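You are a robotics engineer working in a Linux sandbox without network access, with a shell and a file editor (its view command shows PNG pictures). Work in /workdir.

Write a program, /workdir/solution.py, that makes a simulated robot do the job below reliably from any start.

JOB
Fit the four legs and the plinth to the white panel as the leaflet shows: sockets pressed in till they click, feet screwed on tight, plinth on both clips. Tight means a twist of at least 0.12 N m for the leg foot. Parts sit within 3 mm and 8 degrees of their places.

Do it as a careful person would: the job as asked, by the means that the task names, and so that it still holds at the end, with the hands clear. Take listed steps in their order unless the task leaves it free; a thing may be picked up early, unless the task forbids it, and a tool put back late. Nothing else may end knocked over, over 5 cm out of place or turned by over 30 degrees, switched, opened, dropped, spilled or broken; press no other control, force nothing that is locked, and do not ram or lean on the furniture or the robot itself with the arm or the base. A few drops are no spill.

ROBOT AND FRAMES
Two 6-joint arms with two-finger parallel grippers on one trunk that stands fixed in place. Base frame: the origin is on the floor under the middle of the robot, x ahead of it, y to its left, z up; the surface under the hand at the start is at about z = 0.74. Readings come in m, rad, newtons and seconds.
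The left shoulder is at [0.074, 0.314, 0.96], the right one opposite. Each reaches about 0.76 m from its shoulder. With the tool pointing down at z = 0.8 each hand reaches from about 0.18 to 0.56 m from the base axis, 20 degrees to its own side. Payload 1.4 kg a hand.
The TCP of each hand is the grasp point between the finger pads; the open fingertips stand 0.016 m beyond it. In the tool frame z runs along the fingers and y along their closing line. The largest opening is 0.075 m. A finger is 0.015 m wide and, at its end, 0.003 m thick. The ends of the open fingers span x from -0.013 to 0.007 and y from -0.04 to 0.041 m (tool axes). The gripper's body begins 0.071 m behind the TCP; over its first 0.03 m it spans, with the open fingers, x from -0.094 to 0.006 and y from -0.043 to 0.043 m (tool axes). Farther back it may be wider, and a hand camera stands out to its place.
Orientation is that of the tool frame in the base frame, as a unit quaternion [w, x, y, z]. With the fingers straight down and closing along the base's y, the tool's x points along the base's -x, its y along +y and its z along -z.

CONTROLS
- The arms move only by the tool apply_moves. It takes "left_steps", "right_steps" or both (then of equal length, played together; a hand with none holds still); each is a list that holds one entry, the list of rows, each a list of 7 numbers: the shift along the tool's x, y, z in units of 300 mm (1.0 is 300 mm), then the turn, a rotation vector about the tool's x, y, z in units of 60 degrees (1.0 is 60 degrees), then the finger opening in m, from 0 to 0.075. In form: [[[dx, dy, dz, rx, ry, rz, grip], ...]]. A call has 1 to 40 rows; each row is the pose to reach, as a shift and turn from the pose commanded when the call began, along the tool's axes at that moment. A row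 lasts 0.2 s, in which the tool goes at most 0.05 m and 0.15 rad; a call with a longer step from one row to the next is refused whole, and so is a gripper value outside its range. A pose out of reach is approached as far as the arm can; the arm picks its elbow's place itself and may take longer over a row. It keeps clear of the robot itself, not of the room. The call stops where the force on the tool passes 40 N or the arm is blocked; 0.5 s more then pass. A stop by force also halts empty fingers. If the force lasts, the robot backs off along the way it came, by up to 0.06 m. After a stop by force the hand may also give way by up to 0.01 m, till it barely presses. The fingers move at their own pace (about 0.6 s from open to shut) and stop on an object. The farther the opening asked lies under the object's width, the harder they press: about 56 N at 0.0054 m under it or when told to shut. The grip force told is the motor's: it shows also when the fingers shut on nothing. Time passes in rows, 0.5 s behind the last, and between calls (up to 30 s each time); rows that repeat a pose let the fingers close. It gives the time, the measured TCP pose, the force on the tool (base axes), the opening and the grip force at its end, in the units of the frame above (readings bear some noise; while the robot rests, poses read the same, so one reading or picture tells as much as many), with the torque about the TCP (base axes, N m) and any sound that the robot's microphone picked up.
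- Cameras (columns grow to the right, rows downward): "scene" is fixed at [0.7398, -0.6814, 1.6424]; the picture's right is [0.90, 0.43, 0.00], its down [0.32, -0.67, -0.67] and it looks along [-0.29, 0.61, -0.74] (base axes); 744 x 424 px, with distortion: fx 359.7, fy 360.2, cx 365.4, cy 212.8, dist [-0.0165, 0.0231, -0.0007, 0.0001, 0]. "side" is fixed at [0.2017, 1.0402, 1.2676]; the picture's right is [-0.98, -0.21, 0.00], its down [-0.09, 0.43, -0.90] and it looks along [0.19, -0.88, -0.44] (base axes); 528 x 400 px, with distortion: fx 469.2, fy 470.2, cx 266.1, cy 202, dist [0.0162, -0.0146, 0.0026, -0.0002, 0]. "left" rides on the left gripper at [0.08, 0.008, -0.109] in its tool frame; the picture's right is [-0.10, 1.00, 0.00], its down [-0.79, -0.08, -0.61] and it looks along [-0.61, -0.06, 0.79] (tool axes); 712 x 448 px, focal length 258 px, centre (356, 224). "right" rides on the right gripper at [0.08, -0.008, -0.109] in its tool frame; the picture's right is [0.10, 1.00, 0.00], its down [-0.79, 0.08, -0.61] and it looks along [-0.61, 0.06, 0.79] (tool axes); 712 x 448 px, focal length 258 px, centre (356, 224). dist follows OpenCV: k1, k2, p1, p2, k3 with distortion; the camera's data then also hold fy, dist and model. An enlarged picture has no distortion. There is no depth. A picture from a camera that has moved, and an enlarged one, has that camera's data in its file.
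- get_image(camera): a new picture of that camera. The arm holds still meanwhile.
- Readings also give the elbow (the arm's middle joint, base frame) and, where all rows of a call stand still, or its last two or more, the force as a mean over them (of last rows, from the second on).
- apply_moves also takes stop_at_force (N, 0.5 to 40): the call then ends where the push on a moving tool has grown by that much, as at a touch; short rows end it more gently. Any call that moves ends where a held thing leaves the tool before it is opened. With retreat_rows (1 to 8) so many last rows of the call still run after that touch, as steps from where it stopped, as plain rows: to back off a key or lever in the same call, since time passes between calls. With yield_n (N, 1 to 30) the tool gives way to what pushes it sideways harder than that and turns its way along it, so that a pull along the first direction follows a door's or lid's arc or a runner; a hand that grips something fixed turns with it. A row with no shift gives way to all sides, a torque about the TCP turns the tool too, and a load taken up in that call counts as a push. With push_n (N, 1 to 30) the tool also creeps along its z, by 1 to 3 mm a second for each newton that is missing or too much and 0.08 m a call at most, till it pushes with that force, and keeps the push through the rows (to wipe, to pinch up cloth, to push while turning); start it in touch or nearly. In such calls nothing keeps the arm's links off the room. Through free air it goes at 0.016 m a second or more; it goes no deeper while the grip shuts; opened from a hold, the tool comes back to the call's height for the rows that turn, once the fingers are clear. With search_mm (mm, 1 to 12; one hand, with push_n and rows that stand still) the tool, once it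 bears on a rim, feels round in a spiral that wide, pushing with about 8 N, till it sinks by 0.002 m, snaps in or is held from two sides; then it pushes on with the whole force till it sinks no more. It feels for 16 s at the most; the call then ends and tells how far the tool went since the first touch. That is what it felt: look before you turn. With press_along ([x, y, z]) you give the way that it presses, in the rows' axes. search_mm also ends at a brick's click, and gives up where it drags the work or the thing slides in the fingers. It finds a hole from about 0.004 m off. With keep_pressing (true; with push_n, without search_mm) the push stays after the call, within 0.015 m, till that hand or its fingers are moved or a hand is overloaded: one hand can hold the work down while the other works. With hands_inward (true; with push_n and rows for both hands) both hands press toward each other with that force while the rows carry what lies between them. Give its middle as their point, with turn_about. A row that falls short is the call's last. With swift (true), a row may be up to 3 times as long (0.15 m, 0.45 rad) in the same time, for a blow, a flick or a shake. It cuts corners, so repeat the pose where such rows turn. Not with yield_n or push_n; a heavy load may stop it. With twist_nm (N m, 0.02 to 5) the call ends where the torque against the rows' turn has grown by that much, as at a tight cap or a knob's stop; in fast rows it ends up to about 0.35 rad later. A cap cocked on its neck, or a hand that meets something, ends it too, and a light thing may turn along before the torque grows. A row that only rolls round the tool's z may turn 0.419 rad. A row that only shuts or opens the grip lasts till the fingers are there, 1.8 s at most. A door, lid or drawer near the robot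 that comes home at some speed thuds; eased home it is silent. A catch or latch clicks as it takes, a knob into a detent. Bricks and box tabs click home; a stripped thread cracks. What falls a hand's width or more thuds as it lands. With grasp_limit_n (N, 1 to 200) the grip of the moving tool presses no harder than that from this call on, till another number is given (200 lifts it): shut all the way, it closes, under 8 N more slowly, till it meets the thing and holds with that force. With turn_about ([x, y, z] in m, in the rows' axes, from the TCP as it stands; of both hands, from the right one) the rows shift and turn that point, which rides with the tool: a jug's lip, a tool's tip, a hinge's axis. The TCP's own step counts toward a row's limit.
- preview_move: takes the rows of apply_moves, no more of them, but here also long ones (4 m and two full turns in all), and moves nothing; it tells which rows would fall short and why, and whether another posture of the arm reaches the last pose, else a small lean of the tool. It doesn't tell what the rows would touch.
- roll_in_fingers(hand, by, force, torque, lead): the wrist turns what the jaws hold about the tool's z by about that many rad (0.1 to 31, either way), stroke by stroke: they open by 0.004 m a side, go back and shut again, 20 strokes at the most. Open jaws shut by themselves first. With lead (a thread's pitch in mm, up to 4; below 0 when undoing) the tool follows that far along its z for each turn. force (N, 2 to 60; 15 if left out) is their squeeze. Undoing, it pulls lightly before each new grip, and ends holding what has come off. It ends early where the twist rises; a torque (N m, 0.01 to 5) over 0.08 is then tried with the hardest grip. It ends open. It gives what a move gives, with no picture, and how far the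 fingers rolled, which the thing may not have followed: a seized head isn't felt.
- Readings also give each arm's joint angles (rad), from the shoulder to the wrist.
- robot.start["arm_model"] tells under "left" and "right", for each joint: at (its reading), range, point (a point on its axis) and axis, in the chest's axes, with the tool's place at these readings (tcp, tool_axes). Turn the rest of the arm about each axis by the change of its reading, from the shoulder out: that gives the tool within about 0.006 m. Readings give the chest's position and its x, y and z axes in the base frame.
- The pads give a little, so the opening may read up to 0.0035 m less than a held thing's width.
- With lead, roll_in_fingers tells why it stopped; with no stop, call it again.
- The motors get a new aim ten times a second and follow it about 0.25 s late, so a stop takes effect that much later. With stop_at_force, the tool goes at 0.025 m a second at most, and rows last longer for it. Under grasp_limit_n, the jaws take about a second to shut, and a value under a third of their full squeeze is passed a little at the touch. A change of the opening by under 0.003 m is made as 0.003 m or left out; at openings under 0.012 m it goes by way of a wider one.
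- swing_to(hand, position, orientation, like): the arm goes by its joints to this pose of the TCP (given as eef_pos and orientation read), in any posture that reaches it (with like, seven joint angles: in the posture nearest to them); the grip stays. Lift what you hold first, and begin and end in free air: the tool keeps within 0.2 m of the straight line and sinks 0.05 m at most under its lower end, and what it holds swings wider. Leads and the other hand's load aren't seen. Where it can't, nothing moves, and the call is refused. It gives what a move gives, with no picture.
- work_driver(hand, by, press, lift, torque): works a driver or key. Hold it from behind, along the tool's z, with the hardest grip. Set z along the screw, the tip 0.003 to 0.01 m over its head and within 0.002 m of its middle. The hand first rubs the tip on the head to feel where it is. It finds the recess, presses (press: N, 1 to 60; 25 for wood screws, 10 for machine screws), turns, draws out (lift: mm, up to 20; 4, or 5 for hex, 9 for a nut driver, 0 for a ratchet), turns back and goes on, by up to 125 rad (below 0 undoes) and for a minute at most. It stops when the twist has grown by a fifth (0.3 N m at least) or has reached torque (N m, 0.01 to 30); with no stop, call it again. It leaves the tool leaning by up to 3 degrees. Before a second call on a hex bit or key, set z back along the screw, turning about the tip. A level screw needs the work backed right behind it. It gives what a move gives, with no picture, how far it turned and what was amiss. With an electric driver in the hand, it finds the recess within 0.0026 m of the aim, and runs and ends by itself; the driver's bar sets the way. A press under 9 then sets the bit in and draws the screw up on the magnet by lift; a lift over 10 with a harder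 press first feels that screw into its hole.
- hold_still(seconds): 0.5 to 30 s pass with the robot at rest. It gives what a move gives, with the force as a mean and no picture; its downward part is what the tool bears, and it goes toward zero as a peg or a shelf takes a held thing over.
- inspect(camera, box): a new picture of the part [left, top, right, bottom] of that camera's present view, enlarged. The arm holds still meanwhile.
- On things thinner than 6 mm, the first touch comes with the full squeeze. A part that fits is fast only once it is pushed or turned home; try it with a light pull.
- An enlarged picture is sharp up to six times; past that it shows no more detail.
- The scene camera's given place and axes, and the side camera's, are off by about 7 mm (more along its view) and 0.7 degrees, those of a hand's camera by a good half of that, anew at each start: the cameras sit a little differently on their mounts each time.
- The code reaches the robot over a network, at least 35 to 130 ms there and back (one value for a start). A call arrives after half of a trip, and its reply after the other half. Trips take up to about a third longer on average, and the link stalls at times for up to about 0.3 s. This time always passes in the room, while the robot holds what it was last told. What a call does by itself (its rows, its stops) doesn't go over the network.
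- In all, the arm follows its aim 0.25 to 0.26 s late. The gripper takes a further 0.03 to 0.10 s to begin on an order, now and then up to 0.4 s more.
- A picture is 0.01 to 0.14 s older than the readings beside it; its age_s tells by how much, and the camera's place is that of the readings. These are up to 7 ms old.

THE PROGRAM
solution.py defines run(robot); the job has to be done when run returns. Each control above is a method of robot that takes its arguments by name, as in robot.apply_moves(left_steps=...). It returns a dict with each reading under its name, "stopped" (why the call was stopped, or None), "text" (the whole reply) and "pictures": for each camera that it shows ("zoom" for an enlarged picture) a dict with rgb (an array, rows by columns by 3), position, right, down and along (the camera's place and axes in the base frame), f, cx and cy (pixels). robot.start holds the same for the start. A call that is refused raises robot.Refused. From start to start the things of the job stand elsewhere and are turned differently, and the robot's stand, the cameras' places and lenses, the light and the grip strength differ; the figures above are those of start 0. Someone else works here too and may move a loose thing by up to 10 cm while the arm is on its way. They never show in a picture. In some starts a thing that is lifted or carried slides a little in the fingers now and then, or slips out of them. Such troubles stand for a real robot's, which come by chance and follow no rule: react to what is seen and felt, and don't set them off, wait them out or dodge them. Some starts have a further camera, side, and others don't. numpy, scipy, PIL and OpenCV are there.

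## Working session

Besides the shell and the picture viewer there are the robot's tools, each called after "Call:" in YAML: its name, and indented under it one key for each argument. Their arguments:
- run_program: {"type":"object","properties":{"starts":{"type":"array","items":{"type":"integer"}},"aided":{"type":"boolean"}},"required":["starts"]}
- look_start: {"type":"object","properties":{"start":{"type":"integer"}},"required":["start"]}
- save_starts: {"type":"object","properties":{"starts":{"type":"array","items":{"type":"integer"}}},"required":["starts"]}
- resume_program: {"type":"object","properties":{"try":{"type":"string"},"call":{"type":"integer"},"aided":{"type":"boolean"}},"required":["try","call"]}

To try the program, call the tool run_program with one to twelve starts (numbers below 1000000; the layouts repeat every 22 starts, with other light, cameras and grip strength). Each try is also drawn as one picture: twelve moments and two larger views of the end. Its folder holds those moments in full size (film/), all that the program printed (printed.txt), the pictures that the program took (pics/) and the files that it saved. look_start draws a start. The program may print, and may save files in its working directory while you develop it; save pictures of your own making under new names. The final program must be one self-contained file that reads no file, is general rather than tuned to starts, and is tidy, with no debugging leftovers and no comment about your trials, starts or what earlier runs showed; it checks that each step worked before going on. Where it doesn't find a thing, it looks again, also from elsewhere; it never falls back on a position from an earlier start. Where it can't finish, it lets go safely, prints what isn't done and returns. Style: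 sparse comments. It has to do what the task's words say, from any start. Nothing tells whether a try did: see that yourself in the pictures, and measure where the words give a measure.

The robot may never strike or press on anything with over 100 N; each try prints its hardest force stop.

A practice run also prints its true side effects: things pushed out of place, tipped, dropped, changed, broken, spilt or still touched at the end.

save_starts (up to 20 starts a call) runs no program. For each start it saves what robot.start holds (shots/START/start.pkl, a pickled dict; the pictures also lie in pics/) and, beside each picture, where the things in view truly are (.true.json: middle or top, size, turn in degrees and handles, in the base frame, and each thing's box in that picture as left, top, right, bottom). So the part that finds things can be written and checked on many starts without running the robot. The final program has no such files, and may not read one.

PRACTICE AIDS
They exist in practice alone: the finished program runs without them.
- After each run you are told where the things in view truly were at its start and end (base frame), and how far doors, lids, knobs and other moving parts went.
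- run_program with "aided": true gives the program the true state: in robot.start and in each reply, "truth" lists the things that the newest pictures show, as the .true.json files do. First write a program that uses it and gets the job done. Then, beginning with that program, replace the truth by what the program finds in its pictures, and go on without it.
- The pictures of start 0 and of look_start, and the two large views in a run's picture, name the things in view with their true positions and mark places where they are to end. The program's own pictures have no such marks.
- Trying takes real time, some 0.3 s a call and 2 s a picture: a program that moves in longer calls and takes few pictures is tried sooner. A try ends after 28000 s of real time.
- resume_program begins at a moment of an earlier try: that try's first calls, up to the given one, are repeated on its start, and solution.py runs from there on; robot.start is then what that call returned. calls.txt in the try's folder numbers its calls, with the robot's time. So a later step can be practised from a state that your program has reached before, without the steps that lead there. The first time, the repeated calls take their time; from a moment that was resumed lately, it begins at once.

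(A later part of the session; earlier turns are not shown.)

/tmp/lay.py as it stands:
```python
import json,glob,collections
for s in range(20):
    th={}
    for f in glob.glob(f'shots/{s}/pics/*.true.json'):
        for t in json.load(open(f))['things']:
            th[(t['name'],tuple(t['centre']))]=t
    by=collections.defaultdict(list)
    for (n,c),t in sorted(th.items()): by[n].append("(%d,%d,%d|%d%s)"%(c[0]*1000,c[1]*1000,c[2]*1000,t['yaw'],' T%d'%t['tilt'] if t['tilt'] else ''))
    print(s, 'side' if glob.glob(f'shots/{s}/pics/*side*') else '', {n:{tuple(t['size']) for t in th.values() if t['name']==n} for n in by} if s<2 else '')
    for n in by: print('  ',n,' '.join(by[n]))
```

```bash
cd /workdir/dev; cat p8_job.py p9_steps.py
```

```text
# ---------------------------------------------------------------- the job

PANEL_VIEWS = [(0, 18, 0.46), (45, 18, 0.4), (35, 40, 0.4), (0, 45, 0.47), (-35, 40, 0.4), (-50, 18, 0.4),
               (-80, 18, 0.36), (0, 10, 0.34), (80, 18, 0.36)]
TABLE_VIEWS = [(0.56, 0.1, 0), (0.34, 0.2, -20), (0.58, 0.28, 25), (0.3, 0.36, 0), (0.58, 0.42, -25),
               (0.3, 0.54, 20), (0.5, 0.56, 25), (0.42, 0.64, -20)]


LYING = {"socket": 103, "tube": 90, "foot": 61}


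class Bench:
    """What is known of the table, and the ways to move over it."""

    def __init__(self, robot):
        self.arms = [Arm(robot, "left"), Arm(robot, "right")]
        self.panel = None
        self.things = [UNSEEN]

    def other(self, arm):
        return self.arms[arm is self.arms[0]]

    def bodies(self, *but):
        return [body for body in self.things if body not in but]

    def around(self, arm, *but):
        other = self.other(arm)
        return self.bodies(arm.held, *but) + FIXTURES + as_obstacle(other, other.q, other.width)

    def travel(self, arm, q, grip=None):
        arm.follow(route(arm, q, self.around(arm)), 0.7 if arm.held else 1.0, grip)

    def park(self, arm):
        q = np.array([arm.sign * 0.75, -0.45, 0.25, -0.45, 0, 0])
        if abs(arm.q - q).max() > 0.1:
            self.travel(arm, q)

    def view(self, arm, target, aside, tilt, distance):
        q = lookout(arm, target, aside, tilt, distance, self.around(arm))
        if q is None:
            return None
        self.travel(arm, q)
        return arm.look()

    def calibrate(self, arm):
        views, movable = [], self.panel is None
        for aside, tilt, distance in PANEL_VIEWS * 2:
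            target = np.array([0.44, 0, PANEL_TOP]) if self.panel is None else self.panel.T[:3, 3]
            view = self.view(arm, target, aside, tilt, distance)
            if view is None:
                continue
            known = len(arm.sightings)
            if not (known and sight_panel(arm, view, self.panel.T, known < 4)
                    or sight_panel(arm, view, spot_panel(view), True)):
                continue
            if self.panel is None:
                found = view.T @ arm.sightings[0][2]
                self.panel = Body("panel", pose([*found[:2, 3], PANEL_TOP], turn(Z * turn_of(found)[2])))
            arm.calibrate(self.panel, movable)
            views.append(view)
            if len(views) == len(PANEL_VIEWS):
                break
        if len(views) < 5:
            raise Trouble("the panel is not to be seen")
        return views

    def survey(self, arm):
        views = [self.view(arm, np.array([x, arm.sign * y, TABLE]), arm.sign * aside, 10, 0.42)
                 for x, y, aside in TABLE_VIEWS]
        return [view for view in views if view]

    def near(self, body):
        return [other for other in self.bodies(body) if other.kind != "rest"
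                and norm(other.middle - body.middle) < other.radius + 0.2]

    def loose(self, kind):
        return [body for body in self.things if body.kind == kind and not body.fitted]

    def close_up(self, arm, *bodies):
        points = np.vstack([apply(body.T, body.points) for body in bodies])
        return arm.look(np.vstack([points + 0.012 * way for way in (X, -X, Y, -Y)]))

    def shift_panel(self, T):
        """Takes note that the panel, with all that is fitted to it, lies at T."""
        change = pose([*T[:2, 3], PANEL_TOP], turn(Z * turn_of(T)[2])) @ inv(self.panel.T)
        for body in self.things:
            if body.fitted or body is self.panel:
                body.T = change @ body.T

    # Planning.

    def options(self, kind, T, rises, *but, reserve=0.0):
        """Ratings by arm, grasp and heading for a part at T."""
        tools, widths = grasps(kind)
        return np.array([ratings(arm, T @ tools, widths, self.bodies(*but) + FIXTURES, rises, reserve) for arm in self.arms])

    def spots(self, part):
        """A few free places to set the part down: between the arms, and near to each."""
        local = square_grid(np.arange(-0.155, 0.16, 0.02), np.arange(-0.54, 0.55, 0.02)).reshape(-1, 3)
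        need = 0.035 if lean(part.T) < 0.8 else part.radius + 0.01
        out = (abs(local[:, :2]) - [0.135, 0.15]).max(1)
        holes = norm(local[:, None, :2] - np.array(HOLES) * MM).min(1)
        points = apply(self.panel.T, local - np.outer(out > 0, Z) * (PANEL_TOP - TABLE))
        room = np.min([body.distance(points + 0.01 * Z) for body in self.bodies(part, self.panel)], 0)
        free = (abs(out) > need - 0.008) & (local[:, 0] - need > -0.195) & (holes > 0.035) & (room > need + 0.012)
        points, cramped = points[free], np.maximum(0.1 - room[free], 0)
        reach = np.array([norm((points - arm.base)[:, :2]) for arm in self.arms])
        chosen = []
        for cost, most in ((reach.max(0), 5), (abs(reach[0] - 0.37), 2), (abs(reach[1] - 0.37), 2)):
            cost = cost + 1.5 * cramped + 0.1 * norm(points - part.middle)
            for _ in range(most):
                apart = np.all([norm(points - spot) > 0.05 for spot in chosen + [Z * 9]], 0)
                if apart.any():
                    chosen.append(points[apart][cost[apart].argmin()])
        return chosen

    def stopovers(self, part):
        """Poses in which the part can be left to be gripped anew."""
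        poses = [resting(part.kind, 0, heading * DEG) for heading in range(0, 360, 30 if part.kind == "clip" else 360)]
        if lean(part.T) > 0.8 and part.kind != "clip":
            poses += [resting(part.kind, LYING[part.kind] * DEG, heading * DEG) for heading in range(0, 360, 45)]
        return [nudged(T, spot) for spot in self.spots(part) for T in poses]

    def plan(self, kind, end):
        """The part to take, the arm, the grasp, and where to set it down first (None if nowhere)."""
        parts = self.loose(kind)
        starts = [self.options(kind, part.T, (0.035,), part) for part in parts]
        best = (-np.inf,)

        def consider(part, start, target, value, stop):
            nonlocal best
            both = np.minimum(start.max(2), target) + 0.1 * (start.max(2) + target)
            side, k = np.unravel_index(both.argmax(), both.shape)
            if value(both.max()) > best[0]:
                best = value(both.max()), part, self.arms[side], k, start[side, k].argmax(), stop

        for part, start in zip(parts, starts):
            consider(part, start, end, lambda first: first, None)
        if best[0] < 2.3:
            part, start = max(zip(parts, starts), key=lambda pair: pair[1].max() - lean(pair[0].T))
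            stops = self.stopovers(part)
            mids = np.array([self.options(kind, T, (0.035,), part).max(2) for T in stops])
            last = np.minimum(mids, end).max((1, 2))
            onward = np.maximum(last, [np.minimum(np.minimum(mids, mid).max((1, 2)), last).max() - 1 for mid in mids])
            for T, mid, rest in zip(stops, mids, onward):
                consider(part, start, mid, lambda first: min(first, 1.2 * rest) + 0.1 * first - 1.5, T)
        if not np.isfinite(best[0]):
            raise Trouble(f"no {kind} can be brought to its place")
        _, part, arm, k, heading, stop = best
        log("plan", kind, "value %.2f" % best[0], arm.side, part.middle, "lean %.0f" % (lean(part.T) / DEG),
            "tilt %.0f" % (np.arccos(-grasps(kind)[0][k, 0, 2, 2]) / DEG), None if stop is None else stop[:3, 3])
        return part, arm, grasps(kind)[0][k, heading], grasps(kind)[1][k], stop

    def turned(self, arm, T, rises, span=0):
        """The pose T of the held part, turned about its own axis to suit the arm if it is round."""
        if arm.held.kind in ("clip", "plinth"):
            return T
        poses = np.array([T @ pose(R=turn(Z * heading * DEG)) for heading in range(0, 360, 10)])
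        rating = ratings(arm, poses[None] @ inv(arm.hold), arm.width, self.bodies(arm.held) + FIXTURES, rises)
        rating = ndimage.minimum_filter1d(rating[0], 2 * span + 1, mode="wrap")
        if not np.isfinite(rating.max()):
            raise Trouble(f"the {arm.held.kind} can't be brought there as it is held")
        return poses[rating.argmax()]

    # Taking and setting down.

    def relook(self, arm, part):
        seen = Body(part.kind, part.T)
        view = self.close_up(arm, part)
        found, count, _ = refine(seen, [view], hinged(seen, pose(seen.middle), [4, 4, 2, 4, 4, 5]),
                                 self.near(part), (7, 5, 3, 1.5, 1))
        log("relook", part.kind, "%.2f" % found, count, (gap(part.T, seen.T) * 1e3).round(1))
        show(view, [seen], self.near(part), "relook")
        if found < 0.4 or count < 25:
            raise Lost(f"the {part.kind} is not where it was")
        part.T = seen.T

    def take(self, arm, part, tool, width):
        """Takes hold of the part with the tool at this pose in the part's frame."""
        self.travel(arm, arm.joints(backed(part.T @ tool, 0.03, 0.05)), width + AJAR)
        self.relook(arm, part)
        arm.glide(backed(part.T @ tool, 0.03), 0.5)
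        arm.glide(part.T @ tool, 0.25)
        miss = gap(part.T @ tool, arm.T)
        arm.work_fingers(0.0)
        log("grasp miss", (miss * 1e3).round(1), "width", arm.width, width)
        if not -0.005 < arm.width - width < 0.003:
            raise Lost(f"the fingers missed the {part.kind}")
        arm.held, arm.hold, arm.span = part, inv(tool), width

    def check_hold(self, arm, view):
        """Measures how the part lies in the fingers; a large slide is believed only if the picture plainly shows it."""
        part, fits = arm.held, [(35, arm.T @ arm.hold)]
        for spreads, reaches, odds in (([2, 1, 2, 0.7, 0.7, 2], (4, 2), 1.25), ([8, 2, 8, 2, 12, 3], (12, 8, 5, 3, 2), 1)):
            part.T = arm.T @ arm.hold
            found, count, _ = refine(part, [view], hinged(part, arm.T, spreads), self.near(part),
                                     reaches + (1, 0.6, 0.5), step=1.5 * MM, vague=True)
            fits.append((odds * found * count, part.T))
            log("hold", "%.2f" % found, count, (gap(arm.hold, inv(arm.T) @ part.T) * 1e3).round(1))
        part.T = max(fits, key=lambda fit: fit[0])[1]
        arm.hold = inv(arm.T) @ part.T
        show(view, [part], self.near(part), "hold", (arm.T, fits[0][1]))

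    def let_go(self, arm):
        part, arm.held = arm.held, None
        part.T = arm.T @ arm.hold
        arm.work_fingers(arm.span + AJAR)
        arm.glide(backed(arm.T, 0.03), 0.3)
        arm.glide(backed(arm.T, 0, 0.05), 0.5)

    def set_down(self, arm, T):
        part, T = arm.held, self.turned(arm, T, (0.035,))
        self.travel(arm, arm.joints(nudged(T, 0.035 * Z) @ inv(arm.hold)))
        view = self.close_up(arm, Body(part.kind, arm.T @ arm.hold))
        self.check_hold(arm, view)
        arm.glide(nudged(T, 0.006 * Z) @ inv(arm.hold), 0.3)
        arm.lower(T[2, 3] - 0.003)
        log("set down", (arm.tip - T[:3, 3]) * 1e3)
        self.let_go(arm)

    def fetch(self, kind, end):
        """Gets a part of this kind into a hand that can bring it to its place, by way of stopovers if need be."""
        for _ in range(5):
            part, arm, tool, width, stop = self.plan(kind, end)
            self.park(self.other(arm))
            self.take(arm, part, tool, width)
            arm.glide(nudged(arm.T, 0.035 * Z), 0.2)
            self.check_hold(arm, self.close_up(arm, Body(kind, arm.T @ arm.hold)))
            if stop is None:
                return arm
            self.set_down(arm, stop)
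            self.relook(arm, part)
        raise Trouble(f"the {kind} can't be gripped as it has to be")


# ---------------------------------------------------------------- the steps

SOCKET_LOW = -9.5
TUBE_LOW = SOCKET_LOW + SOCKET_FLOOR
# For each part: what it goes onto, its height over the panel when home, how far it slides there (mm).
SEATS = {"socket": ("panel", SOCKET_LOW, -SOCKET_LOW),
         "tube": ("socket", TUBE_LOW, SOCKET_TOP - SOCKET_FLOOR),
         "clip": ("tube", SOCKET_LOW + SOCKET_TOP, TUBE_TOP + SOCKET_FLOOR - SOCKET_TOP),
         "foot": ("tube", TUBE_LOW + TUBE_TOP - STEM, STEM)}
HOVER = 0.06
SLANTS = {"socket": 8, "tube": 5}
TRIES = [[(0, 0), (0, 1.5), (0, -1.5)], [(0, 0), (2, 0), (-2, 0)], [(0, 3), (0, -3), (2, 2), (2, -2), (-2, 2), (-2, -2)]]


class Job(Bench):
    """The steps of the leaflet."""

    def __init__(self, robot):
        super().__init__(robot)
        self.legs = {hole: {} for hole in HOLES}

    def home(self, kind, hole):
        return self.panel.T @ pose(np.r_[hole, SEATS[kind][1]] * MM)

    def sight_seat(self, arm, kind, hole, anew):
        """Measures the place where the held part has to enter, and the part anew if asked; gives that place."""
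        under, _, slide = SEATS[kind]
        support = self.panel if under == "panel" else self.legs[hole][under]
        local = np.r_[hole, 0] * MM if under == "panel" else support.points[:, 2].max() * Z
        seen, mouth = Body(under, support.T), support.T @ pose(local)
        arm.held.T = arm.T @ arm.hold
        if anew or under != "panel":
            view = self.close_up(arm, arm.held, Body("mouth", mouth, [Round(-30, 0, 25, BLACK)]))
        if anew:
            self.check_hold(arm, view)
        if under == "panel":
            view = arm.look()
        view.hidden.append(arm.held)
        spreads = {"panel": [4, 4, 1, 0.3, 0.3, 1], "socket": [4, 4, 1, 0.5, 0.5, 1], "tube": [5, 5, 1, 2, 2, 1]}[under]
        others = [body for body in self.near(support) if body is not arm.held]
        found, count, _ = refine(seen, [view], hinged(seen, mouth, spreads), others, (8, 5, 3, 1.5, 1, 0.7), step=2 * MM)
        log("seat", under, "%.2f" % found, count, (gap(mouth, seen.T @ pose(local)) * 1e3).round(1))
        view.hidden.pop()
        show(view, [seen, arm.held], others, "seat")
        if found < 0.4 or count < 25:
            raise Trouble(f"the place for the {kind} is not to be seen")
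        if under == "panel":
            self.shift_panel(seen.T)
        else:
            support.T = seen.T
        return apply(seen.T, local)

    def enter(self, arm, mouth, R, slant, aside):
        """Tries to get the held part's end into the mouth. With a slant, its low edge dips in and is drawn to the wall."""
        inward = unit((arm.base - mouth) * [1, 1, 0])
        across, arc = np.cross(Z, inward), arm.rates()[:, 1]
        target, slanted = mouth + (aside[0] - 2 * (slant > 0)) * MM * inward + aside[1] * MM * across, turn(across * slant) @ R
        arm.glide(pose(target + 0.007 * arc / arc[2], slanted) @ inv(arm.hold), 0.2)
        arm.trim(target)
        arm.lower(mouth[2] - 0.006)
        log("  poke", ((arm.tip - mouth) @ np.c_[inward, across, Z] * 1e3).round(1))
        for drag in (0.7, 1.4, 2.1, 2.8, 3.5, 4) if slant else (0, 0):
            if arm.tip[2] < mouth[2] - 0.0035 or (arm.tip - target) @ inward > 0.007:
                break
            arm.bear(pose(arm.tip - 0.002 * Z, slanted), drag * inward - 2.5 * Z)
            log("  drag", ((arm.tip - mouth) @ np.c_[inward, across, Z] * 1e3).round(1), arm.force)
        if arm.tip[2] < mouth[2] - 0.0035:
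            return True
        arm.bear(pose(arm.tip, slanted), 0 * Z)
        arm.glide(nudged(arm.T, 0.012 * Z), 0.2)
        return False

    def insert(self, kind, hole, span=0):
        """Fetches a part and gets its end into or onto its seat; gives the arm and the part's pose when home."""
        slide = SEATS[kind][2] * MM
        rises = (slide / 2, slide + 0.01, slide + HOVER)
        end = self.options(kind, self.home(kind, hole), rises, reserve=0.3)
        arm = self.fetch(kind, ndimage.minimum_filter1d(end, 2 * span + 1, mode="wrap").max(2))
        for tries in TRIES:
            home = self.turned(arm, self.home(kind, hole), rises, span)
            self.travel(arm, arm.joints(nudged(home, (slide + HOVER) * Z) @ inv(arm.hold)))
            mouth, R = self.sight_seat(arm, kind, hole, True), home[:3, :3]
            arm.glide(pose(mouth + 0.014 * Z, R) @ inv(arm.hold), 0.3)
            if kind != "foot":
                mouth = self.sight_seat(arm, kind, hole, False)
            for aside in tries:
                if self.enter(arm, mouth, R, SLANTS.get(kind, 0) * DEG, aside):
                    return arm, pose([*arm.tip[:2], mouth[2] - slide], R)
        raise Trouble(f"the {kind} doesn't go in")

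    def finish(self, arm, hole):
        part = arm.held
        arm.bear(arm.T @ arm.hold, 0 * Z)
        self.let_go(arm)
        part.T, part.fitted = self.home(part.kind, hole), True
        self.legs[hole][part.kind] = part
        seen, view = Body(part.kind, part.T), self.close_up(arm, part)
        found, count, _ = refine(seen, [view], hinged(seen, pose(seen.middle), [4, 4, 2, 2, 2, 4]), self.near(part), (6, 4, 2, 1, 0.7))
        log("check", part.kind, "%.2f" % found, count, (gap(part.T, seen.T) * 1e3).round(1))
        show(view, [seen], self.near(part), "check")

    def fit_socket(self, hole):
        arm, home = self.insert("socket", hole)
        for force in (4, 9, 14, 18, 22, 26, 30, 34, 38):
            arm.bear(pose([*home[:2, 3], arm.tip[2] - MM], home[:3, :3]), -force * Z)
            log("  press", force, ((arm.tip - home[:3, 3]) * 1e3).round(1), arm.force)
            if arm.heard("snap"):
                break
        else:
            raise Trouble("the socket didn't click")
        arm.bear(home, -2 * Z)
        self.finish(arm, hole)

    def fit_tube(self, hole):
        arm, home = self.insert("tube", hole)
        arm.glide(home @ inv(arm.hold), 0.2)
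        for force in (4, 10, 16):
            log("  press", ((arm.tip - home[:3, 3]) * 1e3).round(1), arm.force)
            arm.bear(pose([*home[:2, 3], arm.tip[2] - MM], home[:3, :3]), -force * Z)
        log("  press", ((arm.tip - home[:3, 3]) * 1e3).round(1), arm.force)
        arm.bear(home, -2 * Z)
        self.finish(arm, hole)

    def fit_clip(self, hole):
        arm, home = self.insert("clip", hole)
        arm.glide(nudged(home, 0.004 * Z) @ inv(arm.hold), 0.25)
        log("  slid", ((arm.tip - home[:3, 3]) * 1e3).round(1), arm.force)
        arm.lower(home[2, 3] - 0.002)
        log("  down", ((arm.tip - home[:3, 3]) * 1e3).round(1), arm.force)
        self.finish(arm, hole)

    # Screwing.

    def swing(self, arm, frame, start, end, push=None):
        """Leads the hand round the frame's axis from one heading to another."""
        headings = np.linspace(start, end, int(abs(end - start) / 8) + 2)[1:]
        path = arm.joints(np.array([frame @ pose(R=turn(Z * heading * DEG)) for heading in headings]) @ inv(arm.hold))
        arm.follow(path, 1.0 if push is None else 0.9, push=push)

    def plan_tightening(self, hole):
        """The hand that holds the tube and its pose; the grasp of the other hand and its middle heading."""
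        leg, best = self.legs[hole], (-np.inf,)
        holds, turns = self.home("tube", hole) @ TUBE_HOLDS, self.home("foot", hole) @ FOOT_TURNS
        for holder in self.arms:
            turner = self.other(holder)
            first = ratings(holder, holds, 0.034, self.bodies(leg["tube"]) + FIXTURES, (), 0.2, FROM_THE_SIDE)
            for at in zip(*np.unravel_index(np.argsort(-first, None)[:25], first.shape)):
                if first[at] > best[0] - 0.5:
                    bodies = self.bodies(*leg.values()) + FIXTURES + as_obstacle(holder, holder.joints(holds[at]), 0.04)
                    second = ratings(turner, turns, 0.051, bodies, (), 0.2, FROM_THE_SIDE)
                    second = ndimage.minimum_filter1d(second, 5, mode="wrap")
                    row, heading = np.unravel_index(second.argmax(), second.shape)
                    value = min(first[at], second.max()) + 0.1 * (first[at] + second.max())
                    if value > best[0]:
                        best = value, holder, TUBE_HOLDS[at], FOOT_TURNS[row, 0], 10 * heading
                        log("  tightening", holder.side, at, "%.2f %.2f" % (first[at], second.max()), row, heading)
        if not np.isfinite(best[0]):
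            raise Trouble("the hands find no room to tighten the foot")
        return best[1:]
```

```bash
cd /workdir/dev; cat h.py e6.py e7.py e8.py build.py tools.py mont.py; ls /workdir /workdir/runs 2>/dev/null | head -80
```

```text
import pickle,time,sys,traceback
np.set_printoptions(precision=4,suppress=True,linewidth=190)
LOG=open('log.txt','w')
def log(*a): print(*a,file=LOG,flush=True)
KNOWN=('clock','left_','right_','chest','left joints','right joints')
class Logged:
    def __init__(s,r): s.r=r;s.start=r.start;s.Refused=r.Refused;s.n=0;s.truth=r.start.get('truth')
    def __getattr__(s,name):
        def f(**kw):
            s.n+=1
            try: rep=getattr(s.r,name)(**kw)
            except s.r.Refused as e: log('  #%d'%s.n,name,'REFUSED',e);raise
            if 'truth' in rep: s.truth=rep['truth']
            if 'clock' in rep:
                extra=[l for l in rep['text'].split('\n') if l and not l.startswith(KNOWN) and not l.startswith('truth')]
                opt={k:v for k,v in kw.items() if not k.endswith('_steps') and k not in('position','orientation')}
                if extra or opt: log('  #%d'%s.n,'t%.0f'%rep['clock'],name,opt or '',' | '.join(extra))
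            return rep
        return f
class _P(pickle.Pickler):
    def persistent_id(s,o):
        if isinstance(o,Logged): return ('robot',)
        if isinstance(o,type) and globals().get(o.__name__) is o and o.__name__ in ('Arm','Bench','Job','Body','Round','Block','View','Part','Grasp'): return ('class',o.__name__)
        if o is UNSEEN: return ('class','UNSEEN')
class _U(pickle.Unpickler):
    def persistent_load(s,i): return s.robot if i[0]=='robot' else globals()[i[1]]
def checkpoint(B,robot,tag='',extra=None):
    with open('state_%d.pkl'%robot.n,'wb') as f: _P(f).dump((B,extra))
    log('== checkpoint',robot.n,tag)
def restore(robot,run,n):
    with open('/workdir/runs/%s/state_%d.pkl'%(run,n),'rb') as f:
        u=_U(f);u.robot=robot;robot.n=n;return u.load()
def packed(v): return dict(rgb=v.rgb,f=v.f,cx=v.centre[0]+PIXEL_ORIGIN,cy=v.centre[1]+PIXEL_ORIGIN,T=v.T,hidden=[(b.T) for b in v.hidden],width=v.width)
_n=[0]
def show(view,bodies,others=(),tag='',extra=None):
    im=np.clip(255*(view.rgb[:,:,::-1]/255.)**(1/1.4),0,255).astype('uint8').copy()
    for b in bodies:
        for u in expected_edges(b,view,[o for o in list(bodies)+list(others) if o is not b],2*MM,False,b.kind=='clip')[1]: cv2.circle(im,tuple(np.round(u*16).astype(int)),10,(0,255,0),-1,cv2.LINE_AA,4)
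    _n[0]+=1;cv2.imwrite('v%03d_%s.jpg'%(_n[0],tag),im)
    v=copy.copy(view);v.rgb=cv2.imencode('.png',view.rgb)[1]
    with open('v%03d_%s.pkl'%(_n[0],tag),'wb') as f: _P(f).dump((v,[(b.kind,b.T) for b in bodies],[(b.kind,b.T) for b in others],extra))
def run(robot):
  try: run2(Logged(robot))
  except Exception: print(traceback.format_exc()[-700:]);print(open('log.txt').read()[-500:])
def begin(robot):
    B=Job(robot);V=[]
    B.park(B.arms[1])
    for arm in B.arms:
        views=B.calibrate(arm)+B.survey(arm)
        for v in views: v.T=arm.truly(v.q,v.way)@arm.true_mount();v.hidden=arm.own_bodies(arm.truly(v.q,v.way))
        V+=views;B.park(arm)
    S=Survey(V);bl=S.blocks();pl=S.plinth([B.panel]);parts=S.parts([B.panel]+bl,[pl])
    B.things=[B.panel,pl,Body('rest',pl.T)]+bl+parts
    log([(p.kind,round(float(p.found),2)) for p in parts])
    checkpoint(B,robot,'surveyed');return B
def load_view(path):
    with open(path,'rb') as f: v,b,o,extra=_U(f).load()
    v.rgb=cv2.imdecode(v.rgb,1);return v,[Body(*x) for x in b],[Body(*x) for x in o],extra
def run2(robot):
    B=begin(robot)
    for kind in ('socket','tube','clip'):
        for hole in [(65,-100),(65,100),(-95,-100),(-95,100)][:2 if kind=='clip' else 4]:
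            log('#####',kind,hole);getattr(B,'fit_'+kind)(hole);checkpoint(B,robot,kind)
def run2(robot):
    B,_=restore(robot,'025_start3',355)
    log('##### tube');B.fit_tube((-95,100));checkpoint(B,robot,'tube')
    for hole in [(65,-100),(65,100)]:
        log('##### clip',hole);B.fit_clip(hole);checkpoint(B,robot,'clip')
    log('##### foot')
    arm,home=B.insert('foot',(-95,-100),3)
    checkpoint(B,robot,'foot entered',home)
def truths(robot,at,tag=''):
    robot.get_image(camera='scene')
    t={t['name']:t for t in robot.truth if np.hypot(t['centre'][0]-at[0],t['centre'][1]-at[1])<0.03}
    g=lambda n,k:t.get(n,{}).get(k,np.nan)
    log('   T',tag,g('leg foot','centre'),'foot',g('leg foot','yaw'),'tube',g('leg tube','yaw'),g('leg tube','tilt'),'socket',g('leg socket','yaw'),'rel',(g('leg foot','yaw')-g('leg tube','yaw')+180)%360-180)
def run2(robot):
    B,(home,z)=restore(robot,'029_start3',521);arm=[a for a in B.arms if a.held][0];hole=(-95,-100)
    at=home[:3,3]
    B.swing(arm,home,45,-45,-10*Z);B.finish(arm,hole);B.park(arm)
    truths(robot,at,'begin')
    holder,hold,tool,mid=B.plan_tightening(hole);turner=B.other(holder);leg=B.legs[hole]
    T=B.home('tube',hole)@hold
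    B.travel(holder,holder.joints(backed(T,0.05)),0.052)
    v=B.close_up(holder,*leg.values());show(v,list(leg.values()),[B.panel],'holder')
    holder.glide(T,0.3);log('holder miss',gap(T,holder.T)*1e3)
    holder.work_fingers(0.0,grasp_limit_n=4);log('holder',holder.width,holder.reply[holder.side+'_finger_force'])
    frame=B.home('foot',hole);turner.hold=inv(tool)
    T=frame@pose(R=turn(Z*(mid+22)*DEG))@tool
    B.travel(turner,turner.joints(backed(T,0.05)),0.069)
    v=B.close_up(turner,leg['foot']);show(v,list(leg.values()),[B.panel],'turner')
    turner.glide(T,0.3);log('turner miss',gap(T,turner.T)*1e3)
    checkpoint(B,robot,'both',(holder.side,frame,mid))
    truths(robot,at,'both')
    for F in (4,4,6,6,9,9,12,16,200,200,200):
        holder.work_fingers(0.0,grasp_limit_n=F);turner.work_fingers(0.0)
        h0,t0=holder.T,turner.T
        B.swing(turner,frame,mid+22,mid-22,0*Z)
        holder.note(turner.reply)
        log('F',F,'grip',holder.reply[holder.side+'_finger_force'],holder.width,'turner',(gap(t0,turner.T)[3:]/DEG).round(1),((turner.tip-frame[:3,3])*1e3).round(1),'holder',(gap(h0,holder.T)*1e3).round(1),turner.reply[turner.side+'_torque'],turner.reply[holder.side+'_torque'])
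        turner.work_fingers(0.066);truths(robot,at)
        B.swing(turner,frame,mid-22,mid+22)
"""python3 dev/build.py [experiment.py]: concatenates the parts into solution.py"""
import glob,sys
parts=sorted(glob.glob('/workdir/dev/p[0-9]*.py'))
src=''.join(open(f).read() for f in parts)
for extra in sys.argv[1:]: src+='\n\n'+open('/workdir/dev/'+extra).read()
compile(src,'solution.py','exec')
open('/workdir/solution.py','w').write(src);print(len(src.splitlines()),'lines')
import glob,json,pickle,sys,time
import numpy as np,cv2
src=''.join(open(f).read() for f in sorted(glob.glob('/workdir/dev/p[0-9]*.py')))
exec(compile(src,'sol','exec'))
open('/tmp/sol_src.py','w').write(src)
np.set_printoptions(precision=4,suppress=True,linewidth=170)
def load_view(png):
    j=json.load(open(png[:-4]+'.json'));j['rgb']=np.ascontiguousarray(cv2.imread(png)[:,:,::-1])
    return View(j,pose(j['position'],Rotation.from_matrix(np.array([j['right'],j['down'],j['along']]).T).as_matrix()))
def draw(view,bodies,others=(),scale=1,im=None,gain=1.0,col=(0,255,0)):
    if im is None: im=cv2.resize(np.clip(255*(view.rgb[:,:,::-1]/255.)**(1/gain),0,255).astype('uint8'),None,fx=scale,fy=scale,interpolation=cv2.INTER_CUBIC)
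    for b in bodies:
        _,px,_,_=expected_edges(b,view,[o for o in list(bodies)+list(others) if o is not b],1.5*MM,False)
        for u in px: cv2.circle(im,tuple(np.round(((u+.5)*scale-.5)*16).astype(int)),10,col,-1,cv2.LINE_AA,4)
    return im
def grid(ims,cols,out='/tmp/a.png'):
    h=max(i.shape[0] for i in ims);w=max(i.shape[1] for i in ims)
    ims=[cv2.copyMakeBorder(i,0,h-i.shape[0],0,w-i.shape[1],0) for i in ims]
    while len(ims)%cols: ims.append(ims[0]*0)
    cv2.imwrite(out,np.vstack([np.hstack(ims[i:i+cols]) for i in range(0,len(ims),cols)]))

import os
def load_survey(s,run='017'):
    d=pickle.load(open(f'/workdir/runs/{run}_start{s}/survey.pkl','rb'));V={}
    for side in('left','right'):
        V[side]=[View(v,v['T'],[Body('hand',v['tool'],fingers(.075,1.5)),Body('hand',v['tool'],HOUSING)]) for v in d[side]['views']]
    return d,V
def truth(s):
    th={}
    for f in glob.glob(f'/workdir/shots/{s%22}/pics/*.true.json'):
        for t in json.load(open(f))['things']: th[(t['name'],tuple(t['centre']))]=t
    return list(th.values())
def unpack(p): return View(p,p['T'],[Body('hand',p['hidden'][0],fingers(p['width'],1.5)),Body('hand',p['hidden'][0],HOUSING)])
import sys,cv2,numpy as np
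# usage: mont.py cols width [flip] files...
cols=int(sys.argv[1]);w=int(sys.argv[2]);fs=sys.argv[3:];flip=False
if fs[0]=='flip': flip=True;fs=fs[1:]
ims=[]
for f in fs:
    a=cv2.imread(f)
    if flip:a=a[::-1,::-1]
    a=cv2.resize(a,(w,int(w*448/712)),interpolation=cv2.INTER_AREA if a.shape[1]>w else cv2.INTER_CUBIC).copy()
    cv2.putText(a,f.split('/')[-1][:-4],(3,14),0,.45,(0,255,255),1);ims.append(a)
while len(ims)%cols: ims.append(ims[0]*0)
cv2.imwrite('/tmp/a.png',np.vstack([np.hstack(ims[i:i+cols]) for i in range(0,len(ims),cols)]))
/workdir:
dev
pics
runs
shots
solution.py
start0

/workdir/runs:
002_start0
003_start1
004_start1
005_start1
006_start8
007_start2
008_start2
008_start3
008_start9
009_start2
010_start2
011_start2
012_start2
013_start0
013_start8
014_start0
015_start0
016_start0
017_start0
017_start10
017_start13
017_start14
017_start17
017_start19
017_start3
017_start8
018_start0
018_start10
018_start13
018_start19
018_start3
018_start8
019_start3
019_start8
020_start3
020_start8
021_start3
022_start3
023_start8
024_start3
024_start6
025_start3
025_start6
026_start3
027_start3
028_start3
029_start3
030_start3
031_start3
```

```bash
cd /workdir; ls start0/pics pics shots | head -60; cat runs/031_start3/log.txt | cut -c1-220 | head -70
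```

```text
pics:

shots:
0
1
10
11
12
13
14
15
16
17
18
19
2
3
4
5
6
7
8
9

start0/pics:
000_left.json
000_left.png
000_right.json
000_right.png
000_scene.json
000_scene.png
000_side.json
000_side.png
check foot 0.66 62 [ 3.3  1.3 -1.  48.7 -6.7  1.9]
   T begin [0.365, 0.0, 0.886] foot -158.0 tube -164.0 0 socket -58.0 rel 6.0
  tightening left (np.int64(11), np.int64(6)) 1.95 1.59 3 6
  tightening left (np.int64(10), np.int64(6)) 1.95 2.21 6 6
  tightening right (np.int64(10), np.int64(30)) 1.98 2.18 6 30
holder miss [-0.1851 -2.6924 -1.4138 -3.6831 -0.5801  1.2788]
  #535 t773 apply_moves {'grasp_limit_n': 4} 
holder 0.0333 6.3
turner miss [-2.4228 -0.0248 -1.5673  7.4108  8.0939 -4.1744]
== checkpoint 538 both
   T both [0.364, 0.0, 0.886] foot -158.0 tube -163.0 0 socket -58.0 rel 5.0
  #540 t781 apply_moves {'grasp_limit_n': 4} 
F 4 grip 3.6 0.0333 turner [ -0.3   0.1 -43.5] [1.2 0.  0.8] holder [ 0.1  0.1 -0.  -0.7  0.4 -1.6] [-0.05, -0.08, 0.21] [-0.1, -0.02, -0.06]
   T  [0.364, 0.001, 0.886] foot 159.0 tube 174.0 0 socket -58.0 rel -15.0
  #546 t791 apply_moves {'grasp_limit_n': 4} 
F 4 grip 3.1 0.0333 turner [ -0.1  -0.2 -43.6] [ 1.8 -0.2  1.8] holder [-0.1 -0.   0.  -0.7  0.4 -1.6] [0.03, -0.03, 0.18] [-0.11, -0.11, -0.06]
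   T  [0.365, 0.0, 0.886] foot 115.0 tube 131.0 0 socket -58.0 rel -16.0
  #552 t801 apply_moves {'grasp_limit_n': 6} 
F 6 grip 3.6 0.0333 turner [ -0.1  -0.2 -43.4] [2.2 1.4 0.8] holder [ 0.2  0.1 -0.1  0.9  1.6  0.3] [0.09, -0.03, 0.15] [-0.03, -0.01, -0.06]
   T  [0.365, 0.0, 0.886] foot 72.0 tube 88.0 0 socket -58.0 rel -16.0
  #558 t810 apply_moves {'grasp_limit_n': 6} 
F 6 grip 4.8 0.0337 turner [ -0.2  -0.2 -43.4] [1.1 1.2 0. ] holder [ 0.3 -0.  -0.2  1.3 -3.   0.6] [-0.04, 0.02, 0.12] [0.01, 0.02, -0.08]
   T  [0.365, -0.001, 0.886] foot 29.0 tube 45.0 0 socket -58.0 rel -16.0
  #564 t820 apply_moves {'grasp_limit_n': 9} 
F 9 grip 9.5 0.0333 turner [ -0.3   0.2 -43.1] [2.2 1.5 0.2] holder [ 0.6  0.4 -0.  -1.6  4.1 -3. ] [0.0, -0.05, 0.24] [-0.02, -0.04, -0.17]
   T  [0.366, 0.0, 0.886] foot -14.0 tube 4.0 0 socket -58.0 rel -18.0
  #570 t829 apply_moves {'grasp_limit_n': 9} 
F 9 grip 9.4 0.0333 turner [ -0.5   0.3 -43. ] [ 1.8  2.6 -0. ] holder [ 0.9 -0.5  0.2 -1.6  1.9 -5.6] [0.05, -0.02, 0.3] [-0.01, -0.04, -0.18]
   T  [0.366, 0.0, 0.886] foot -56.0 tube -38.0 1 socket -58.0 rel -18.0
  #576 t838 apply_moves {'grasp_limit_n': 12} 
F 12 grip 8.8 0.0333 turner [ -0.1   0.4 -42.8] [ 2.6  0.9 -0.2] holder [ 0.   0.1 -0.  -2.   2.9  1.6] [-0.04, 0.0, 0.28] [0.02, -0.06, -0.19]
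   T  [0.366, -0.001, 0.886] foot -98.0 tube -80.0 1 socket -58.0 rel -18.0
  #582 t848 apply_moves {'grasp_limit_n': 16} 
F 16 grip 14.7 0.0329 turner [ -0.4   0.8 -42.4] [ 1.5  1.1 -0.4] holder [ 0.6 -0.7 -0.2 -1.2  2.6 -6.5] [-0.12, 0.07, 0.51] [0.05, -0.14, -0.39]
   T  [0.366, -0.001, 0.886] foot -140.0 tube -122.0 1 socket -58.0 rel -18.0
  #588 t856 apply_moves {'grasp_limit_n': 200} 
F 200 grip 46.5 0.0326 turner [ -0.8   2.1 -39.8] [3.7 2.8 0.5] holder [  1.6  -0.    0.3 -12.   25.9 -28.7] [-0.12, 0.18, 0.91] [-0.11, -0.11, -0.78]
   T  [0.367, -0.001, 0.887] foot -177.0 tube -159.0 1 socket -58.0 rel -18.0
  #594 t865 apply_moves {'grasp_limit_n': 200} 
F 200 grip 46.8 0.0326 turner [ -1.5   2.4 -38.7] [4.3 3.  0.1] holder [  3.1  -1.1   0.3 -15.2  31.6 -37.8] [-0.27, 0.21, 1.23] [-0.04, -0.28, -1.04]
   T  [0.367, 0.0, 0.887] foot 147.0 tube 165.0 2 socket -59.0 rel -18.0
  #600 t874 apply_moves {'grasp_limit_n': 200} 
F 200 grip 45.0 0.0322 turner [ -0.9   2.1 -39.8] [ 3.3  3.9 -0.1] holder [  2.4  -0.8   0.1 -14.9  27.4 -31.6] [-0.17, 0.08, 1.11] [-0.11, -0.17, -0.85]
   T  [0.366, 0.001, 0.887] foot 110.0 tube 128.0 2 socket -60.0 rel -18.0
```

View /workdir/start0/pics/000_scene.png

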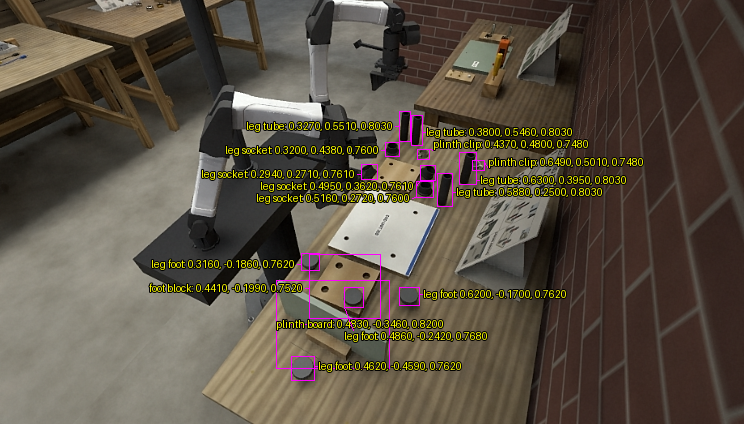

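```bash
cd /workdir/dev; cat x23.py; echo ------; cat x22.py; echo -----; cat lay.py; python3 lay.py 2>/dev/null | cut -c1-200 | head -30
```

```text
from tools import *
class Rb: pass
r=Rb();r.start=pickle.load(open('../shots/2/start.pkl','rb'));A=[Arm(r,'left'),Arm(r,'right')]
def room(arm,tools,width,bodies,ways):
    q=arm.joints(np.array([backed(tools,*w) for w in ways]));ok=(slack(q).min(0)>0.05)&(q[...,2].min(0)>LOW[2]+0.2)
    out=np.full(ok.shape,-1.)
    if ok.any():
        q=q[:,ok];cloud=arm_cloud(arm,q.reshape(-1,6),width)
        out[ok]=clearance(*cloud,bodies,0.025).reshape(len(q),-1).min(0)
    return out
def obstacle(arm,T,width):
    q=arm.joints(T);points,radii=arm_cloud(arm,q[None],width)
    return [Body("arm",pose(p),[Round(-40,40,42,BLACK)]) for p in points[0][radii>0]]+[Body("arm",T,fingers(width)+HOUSING+CAMERA_ARM)]
H=[(t,h,hd) for t in (-85,-75,-65,-55,-45,55,62,69,76,83,90) for h in (55,70,85,100,112) for hd in range(-180,180,10)]
HT=np.array([pose(Z*h*MM,pointing(hd*DEG,t*DEG))@pose(np.array([2,0,-10])*MM) for t,h,hd in H])
tilts=(-60,-40,-20,0,15,30,45,60,75,85);heads=np.arange(-180,180,10)
FT=np.array([[pose(Z*38*MM,pointing(hd*DEG,t*DEG))@pose(np.array([2,0,-8])*MM) for hd in heads] for t in tilts])
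for px in (.415,.46):
  for py in (-.1,0,.1):
    P=Body('panel',pose([px,py,PANEL_TOP]));things=[P];legs={}
    for hole in HOLES:
        legs[hole]={k:Body(k,P.T@pose(np.r_[hole,SEATS[k][1]]*MM)) for k in SEATS if k!='clip' or hole[0]>0};things+=legs[hole].values()
    pl=Body('plinth',pose([.47,py-.39,.748],turn(-Z*np.pi/2)));things+=[pl,Body('high block',pose([px-.02,py-.265,TABLE])),Body('block',pose([px-.02,py+.275,TABLE]))]
    for hole in HOLES:
        t0=time.time();L=legs[hole];res=[]
        for holder,turner in (A,A[::-1]):
            T=L['tube'].T@HT;hr=room(holder,T,.052,[b for b in things if b is not L['tube']]+FIXTURES,[(0,0),(.025,0),(.05,0)])
            F=L['foot'].T@FT;fr=room(turner,F,.063,[b for b in things if b not in L.values()]+FIXTURES,[(0,0),(.03,0)])
            best=(-1,)
            ok=fr>0.005
            if ok.any():
              cloud=arm_cloud(turner,turner.joints(F[ok]),.063)
              for i in np.argsort(-hr)[:100]:
                if hr[i]<.004: break
                c=fr.copy();c[ok]=np.minimum(fr[ok],clearance(*cloud,obstacle(holder,T[i],.034),0.025))
                c=np.minimum(ndimage.minimum_filter1d(c,5,mode='wrap'),hr[i]);k=np.unravel_index(c.argmax(),c.shape)
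                if c.max()>best[0]: best=(c.max(),H[i],'own %.0f'%(hr[i]*1e3),tilts[k[0]],int(heads[k[1]]))
            res.append('%s holds: %.0f %s'%(holder.side[0],best[0]*1e3,best[1:]))
        print(px,py,hole,' | '.join(res),'%.1fs'%(time.time()-t0))
------
exec(open('tools.py').read())
import io
class U(pickle.Unpickler):
    def persistent_load(s,i): return None if i[0]=='robot' else globals()[i[1]]
B,_=U(open('/workdir/runs/026_start3/state_382.pkl','rb')).load()
arm=B.arms[1];arm.width=0.0407
tool=pose(np.array([0,0,13])*MM,pointing(30*DEG,35*DEG))@pose(np.array([2,0,-9])*MM)
ims=[]
for n in (452,454,487,489,525,527):
    v=load_view(f'/workdir/runs/026_start3/pics/{n}_zoom.png');T=v.T@inv(arm.true_mount());v.hidden=arm.own_bodies(T)
    for vague in (False,True):
      for spreads,reaches in (([3,1,3,.7,.7,2],(4,2)),([8,2,8,2,12,3],(12,8,5,3,2))):
        p=Body('clip',T@inv(tool))
        f,c,_=refine(p,[v],hinged(p,T,spreads),[],reaches+(1,.6,.5),step=1.5*MM,vague=vague)
        print(n,vague,'%.2f'%f,c,(gap(inv(tool),inv(T)@p.T)*1e3).round(1))
        if vague and spreads[0]==3: ims.append(draw(v,[p],gain=1.4))
grid(ims,3)
-----
import json,glob,numpy as np,cv2
ims=[]
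for s in range(20):
    th={}
    for f in glob.glob(f'shots/{s}/pics/*.true.json'):
        for t in json.load(open(f))['things']: th[(t['name'],tuple(t['centre']))]=t
    im=np.full((250,480,3),255,'uint8');S=350
    P=lambda x,y:(int(240-y*S),int(290-x*S))
    for t in th.values():
        x,y,z=t['centre'];n=t['name']
        if n in('leg tube','leg socket','leg foot','plinth clip'):
            c={'leg tube':(0,0,0),'leg socket':(255,0,0),'leg foot':(128,128,128),'plinth clip':(0,160,255)}[n]
            cv2.circle(im,P(x,y),int(t['size'][0]/2*S),c,-1 if not t['tilt'] else 2)
        else:
            a=np.radians(t['yaw']);R=np.array([[np.cos(a),-np.sin(a)],[np.sin(a),np.cos(a)]])
            pts=[P(*(np.array([x,y])+R@[i*t['size'][0]/2,j*t['size'][1]/2])) for i,j in((1,1),(1,-1),(-1,-1),(-1,1))]
            cv2.polylines(im,[np.array(pts)],True,(0,140,0) if 'plinth b' in n else (60,60,160),1)
    for sy in(1,-1): cv2.circle(im,P(.06,.3*sy),int(.47*S),(200,200,200),1)
    cv2.putText(im,str(s),(5,20),0,.6,(0,0,255),2);cv2.rectangle(im,(0,0),(479,249),(0,0,0))
    ims.append(im)
cv2.imwrite('/tmp/a.png',np.vstack([np.hstack(ims[i:i+4]) for i in range(0,20,4)]))
```

```bash
cd /workdir; python3 dev/lay.py; cd dev; python3 - <<'E'
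import json,glob
for s in range(20):
    th={}
    for f in glob.glob(f'../shots/{s}/pics/*.true.json'):
        for t in json.load(open(f))['things']: th[t['name']]=t
    print(s,th['end unit floor']['centre'][:2] if 'end unit floor' in th else None, th.get('plinth board',{}).get('centre'),th.get('plinth board',{}).get('yaw'),end=' | ' if s%2==0 else '\n')
print(list(th))
E
timeout 500 python3 x23.py 2>&1 | cut -c1-200
```

```text
0 None [0.483, -0.346, 0.82] 176.0 | 1 [0.46, -0.05] [0.51, -0.488, 0.82] 167.0
2 [0.41, 0.0] [0.455, -0.43, 0.82] -172.0 | 3 [0.46, 0.1] [0.495, -0.309, 0.82] 175.0
4 None [0.415, -0.456, 0.82] -180.0 | 5 [0.46, 0.0] [0.569, -0.392, 0.82] 177.0
6 [0.41, -0.05] [0.486, -0.499, 0.82] 165.0 | 7 None [0.441, -0.384, 0.82] 178.0
8 [0.46, -0.05] [0.502, -0.448, 0.82] -179.0 | 9 [0.46, -0.1] [0.521, -0.52, 0.82] 171.0
10 None [0.486, -0.448, 0.82] -177.0 | 11 None [0.496, -0.395, 0.82] -177.0
12 None [0.434, -0.375, 0.82] 176.0 | 13 None [0.439, -0.395, 0.82] -162.0
14 None [0.543, -0.483, 0.82] -160.0 | 15 None [0.442, -0.525, 0.82] -169.0
16 None [0.46, -0.351, 0.82] 173.0 | 17 None [0.587, -0.332, 0.82] -155.0
18 [0.46, 0.0] [0.541, -0.424, 0.82] 177.0 | 19 None [0.482, -0.495, 0.82] 175.0
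['leg tube', 'plinth clip', 'plinth board', 'leg socket', 'leg foot', 'plinth rest']
0.415 -0.1 (65, 100) l holds: 20 ((-55, 70, 80), 'own 20', 60, 50) | r holds: 6 ((-45, 70, -70), 'own 6', 45, -80) 2.3s
0.415 -0.1 (65, -100) l holds: 6 ((83, 100, -110), 'own 6', 45, 70) | r holds: 20 ((-55, 70, -90), 'own 20', 75, -50) 1.7s
0.415 -0.1 (-95, 100) l holds: 25 ((-65, 70, 60), 'own 25', 45, 50) | r holds: 15 ((-45, 70, -50), 'own 19', 60, -70) 2.4s
0.415 -0.1 (-95, -100) l holds: 14 ((-45, 55, 50), 'own 15', -40, -90) | r holds: 14 ((-55, 70, -100), 'own 23', 45, -100) 2.1s
0.415 0 (65, 100) l holds: 20 ((-55, 70, 90), 'own 20', 75, 50) | r holds: 10 ((69, 70, 110), 'own 10', 45, -70) 1.8s
0.415 0 (65, -100) l holds: 10 ((69, 70, -110), 'own 10', 45, 70) | r holds: 20 ((-55, 70, -90), 'own 20', 75, -50) 1.8s
0.415 0 (-95, 100) l holds: 22 ((-65, 70, 70), 'own 25', 45, 50) | r holds: 17 ((-45, 70, -60), 'own 20', 60, -70) 2.4s
0.415 0 (-95, -100) l holds: 17 ((-45, 70, 60), 'own 20', 60, 70) | r holds: 19 ((-65, 70, -80), 'own 19', 30, -80) 2.4s
0.415 0.1 (65, 100) l holds: 20 ((-55, 70, 90), 'own 20', 75, 50) | r holds: 6 ((83, 100, 110), 'own 6', 45, -70) 1.6s
0.415 0.1 (65, -100) l holds: 6 ((-45, 70, 70), 'own 6', 45, 60) | r holds: 20 ((-55, 70, -80), 'own 20', 60, -50) 2.2s
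0.415 0.1 (-95, 100) l holds: 18 ((-75, 85, 100), 'own 18', 30, 50) | r holds: 14 ((-45, 55, -50), 'own 15', -40, 90) 2.1s
0.415 0.1 (-95, -100) l holds: 15 ((-45, 70, 50), 'own 19', 60, 70) | r holds: 20 ((-55, 70, -50), 'own 23', 45, -50) 2.3s
0.46 -0.1 (65, 100) l holds: 20 ((-55, 70, 80), 'own 20', 60, 50) | r holds: -0 ((69, 70, 70), 'own 14', 60, -80) 1.9s
0.46 -0.1 (65, -100) l holds: -2 ((76, 85, -70), 'own 8', 45, 50) | r holds: 20 ((-55, 70, -90), 'own 20', 75, -50) 1.5s
0.46 -0.1 (-95, 100) l holds: 25 ((-65, 70, 60), 'own 25', 45, 50) | r holds: 17 ((-45, 70, -50), 'own 17', 60, -50) 3.3s
0.46 -0.1 (-95, -100) l holds: 12 ((69, 70, -120), 'own 14', 60, 60) | r holds: 23 ((-55, 70, -80), 'own 23', 85, -50) 2.8s
0.46 0 (65, 100) l holds: 20 ((-55, 70, 90), 'own 20', 75, 50) | r holds: -1 ((76, 85, 70), 'own 8', 45, -70) 1.5s
0.46 0 (65, -100) l holds: -1 ((76, 85, -70), 'own 8', 45, 70) | r holds: 20 ((-55, 70, -90), 'own 20', 75, -50) 1.5s
0.46 0 (-95, 100) l holds: 25 ((-65, 70, 90), 'own 25', 75, 40) | r holds: 18 ((-45, 70, -60), 'own 20', 60, -60) 3.3s
0.46 0 (-95, -100) l holds: 18 ((-45, 70, 60), 'own 20', 60, 60) | r holds: 23 ((-55, 70, -70), 'own 23', 60, -50) 3.3s
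0.46 0.1 (65, 100) l holds: 20 ((-55, 70, 90), 'own 20', 75, 50) | r holds: -2 ((76, 85, 70), 'own 8', 45, -60) 1.6s
0.46 0.1 (65, -100) l holds: -0 ((69, 70, -70), 'own 14', 60, 80) | r holds: 20 ((-55, 70, -80), 'own 20', 60, -50) 1.8s
0.46 0.1 (-95, 100) l holds: 25 ((-65, 70, 90), 'own 25', 75, 40) | r holds: 12 ((69, 70, 120), 'own 14', 60, -60) 2.5s
0.46 0.1 (-95, -100) l holds: 17 ((-45, 70, 50), 'own 17', 60, 50) | r holds: 23 ((-55, 70, -60), 'own 23', 60, -50) 3.1s
```

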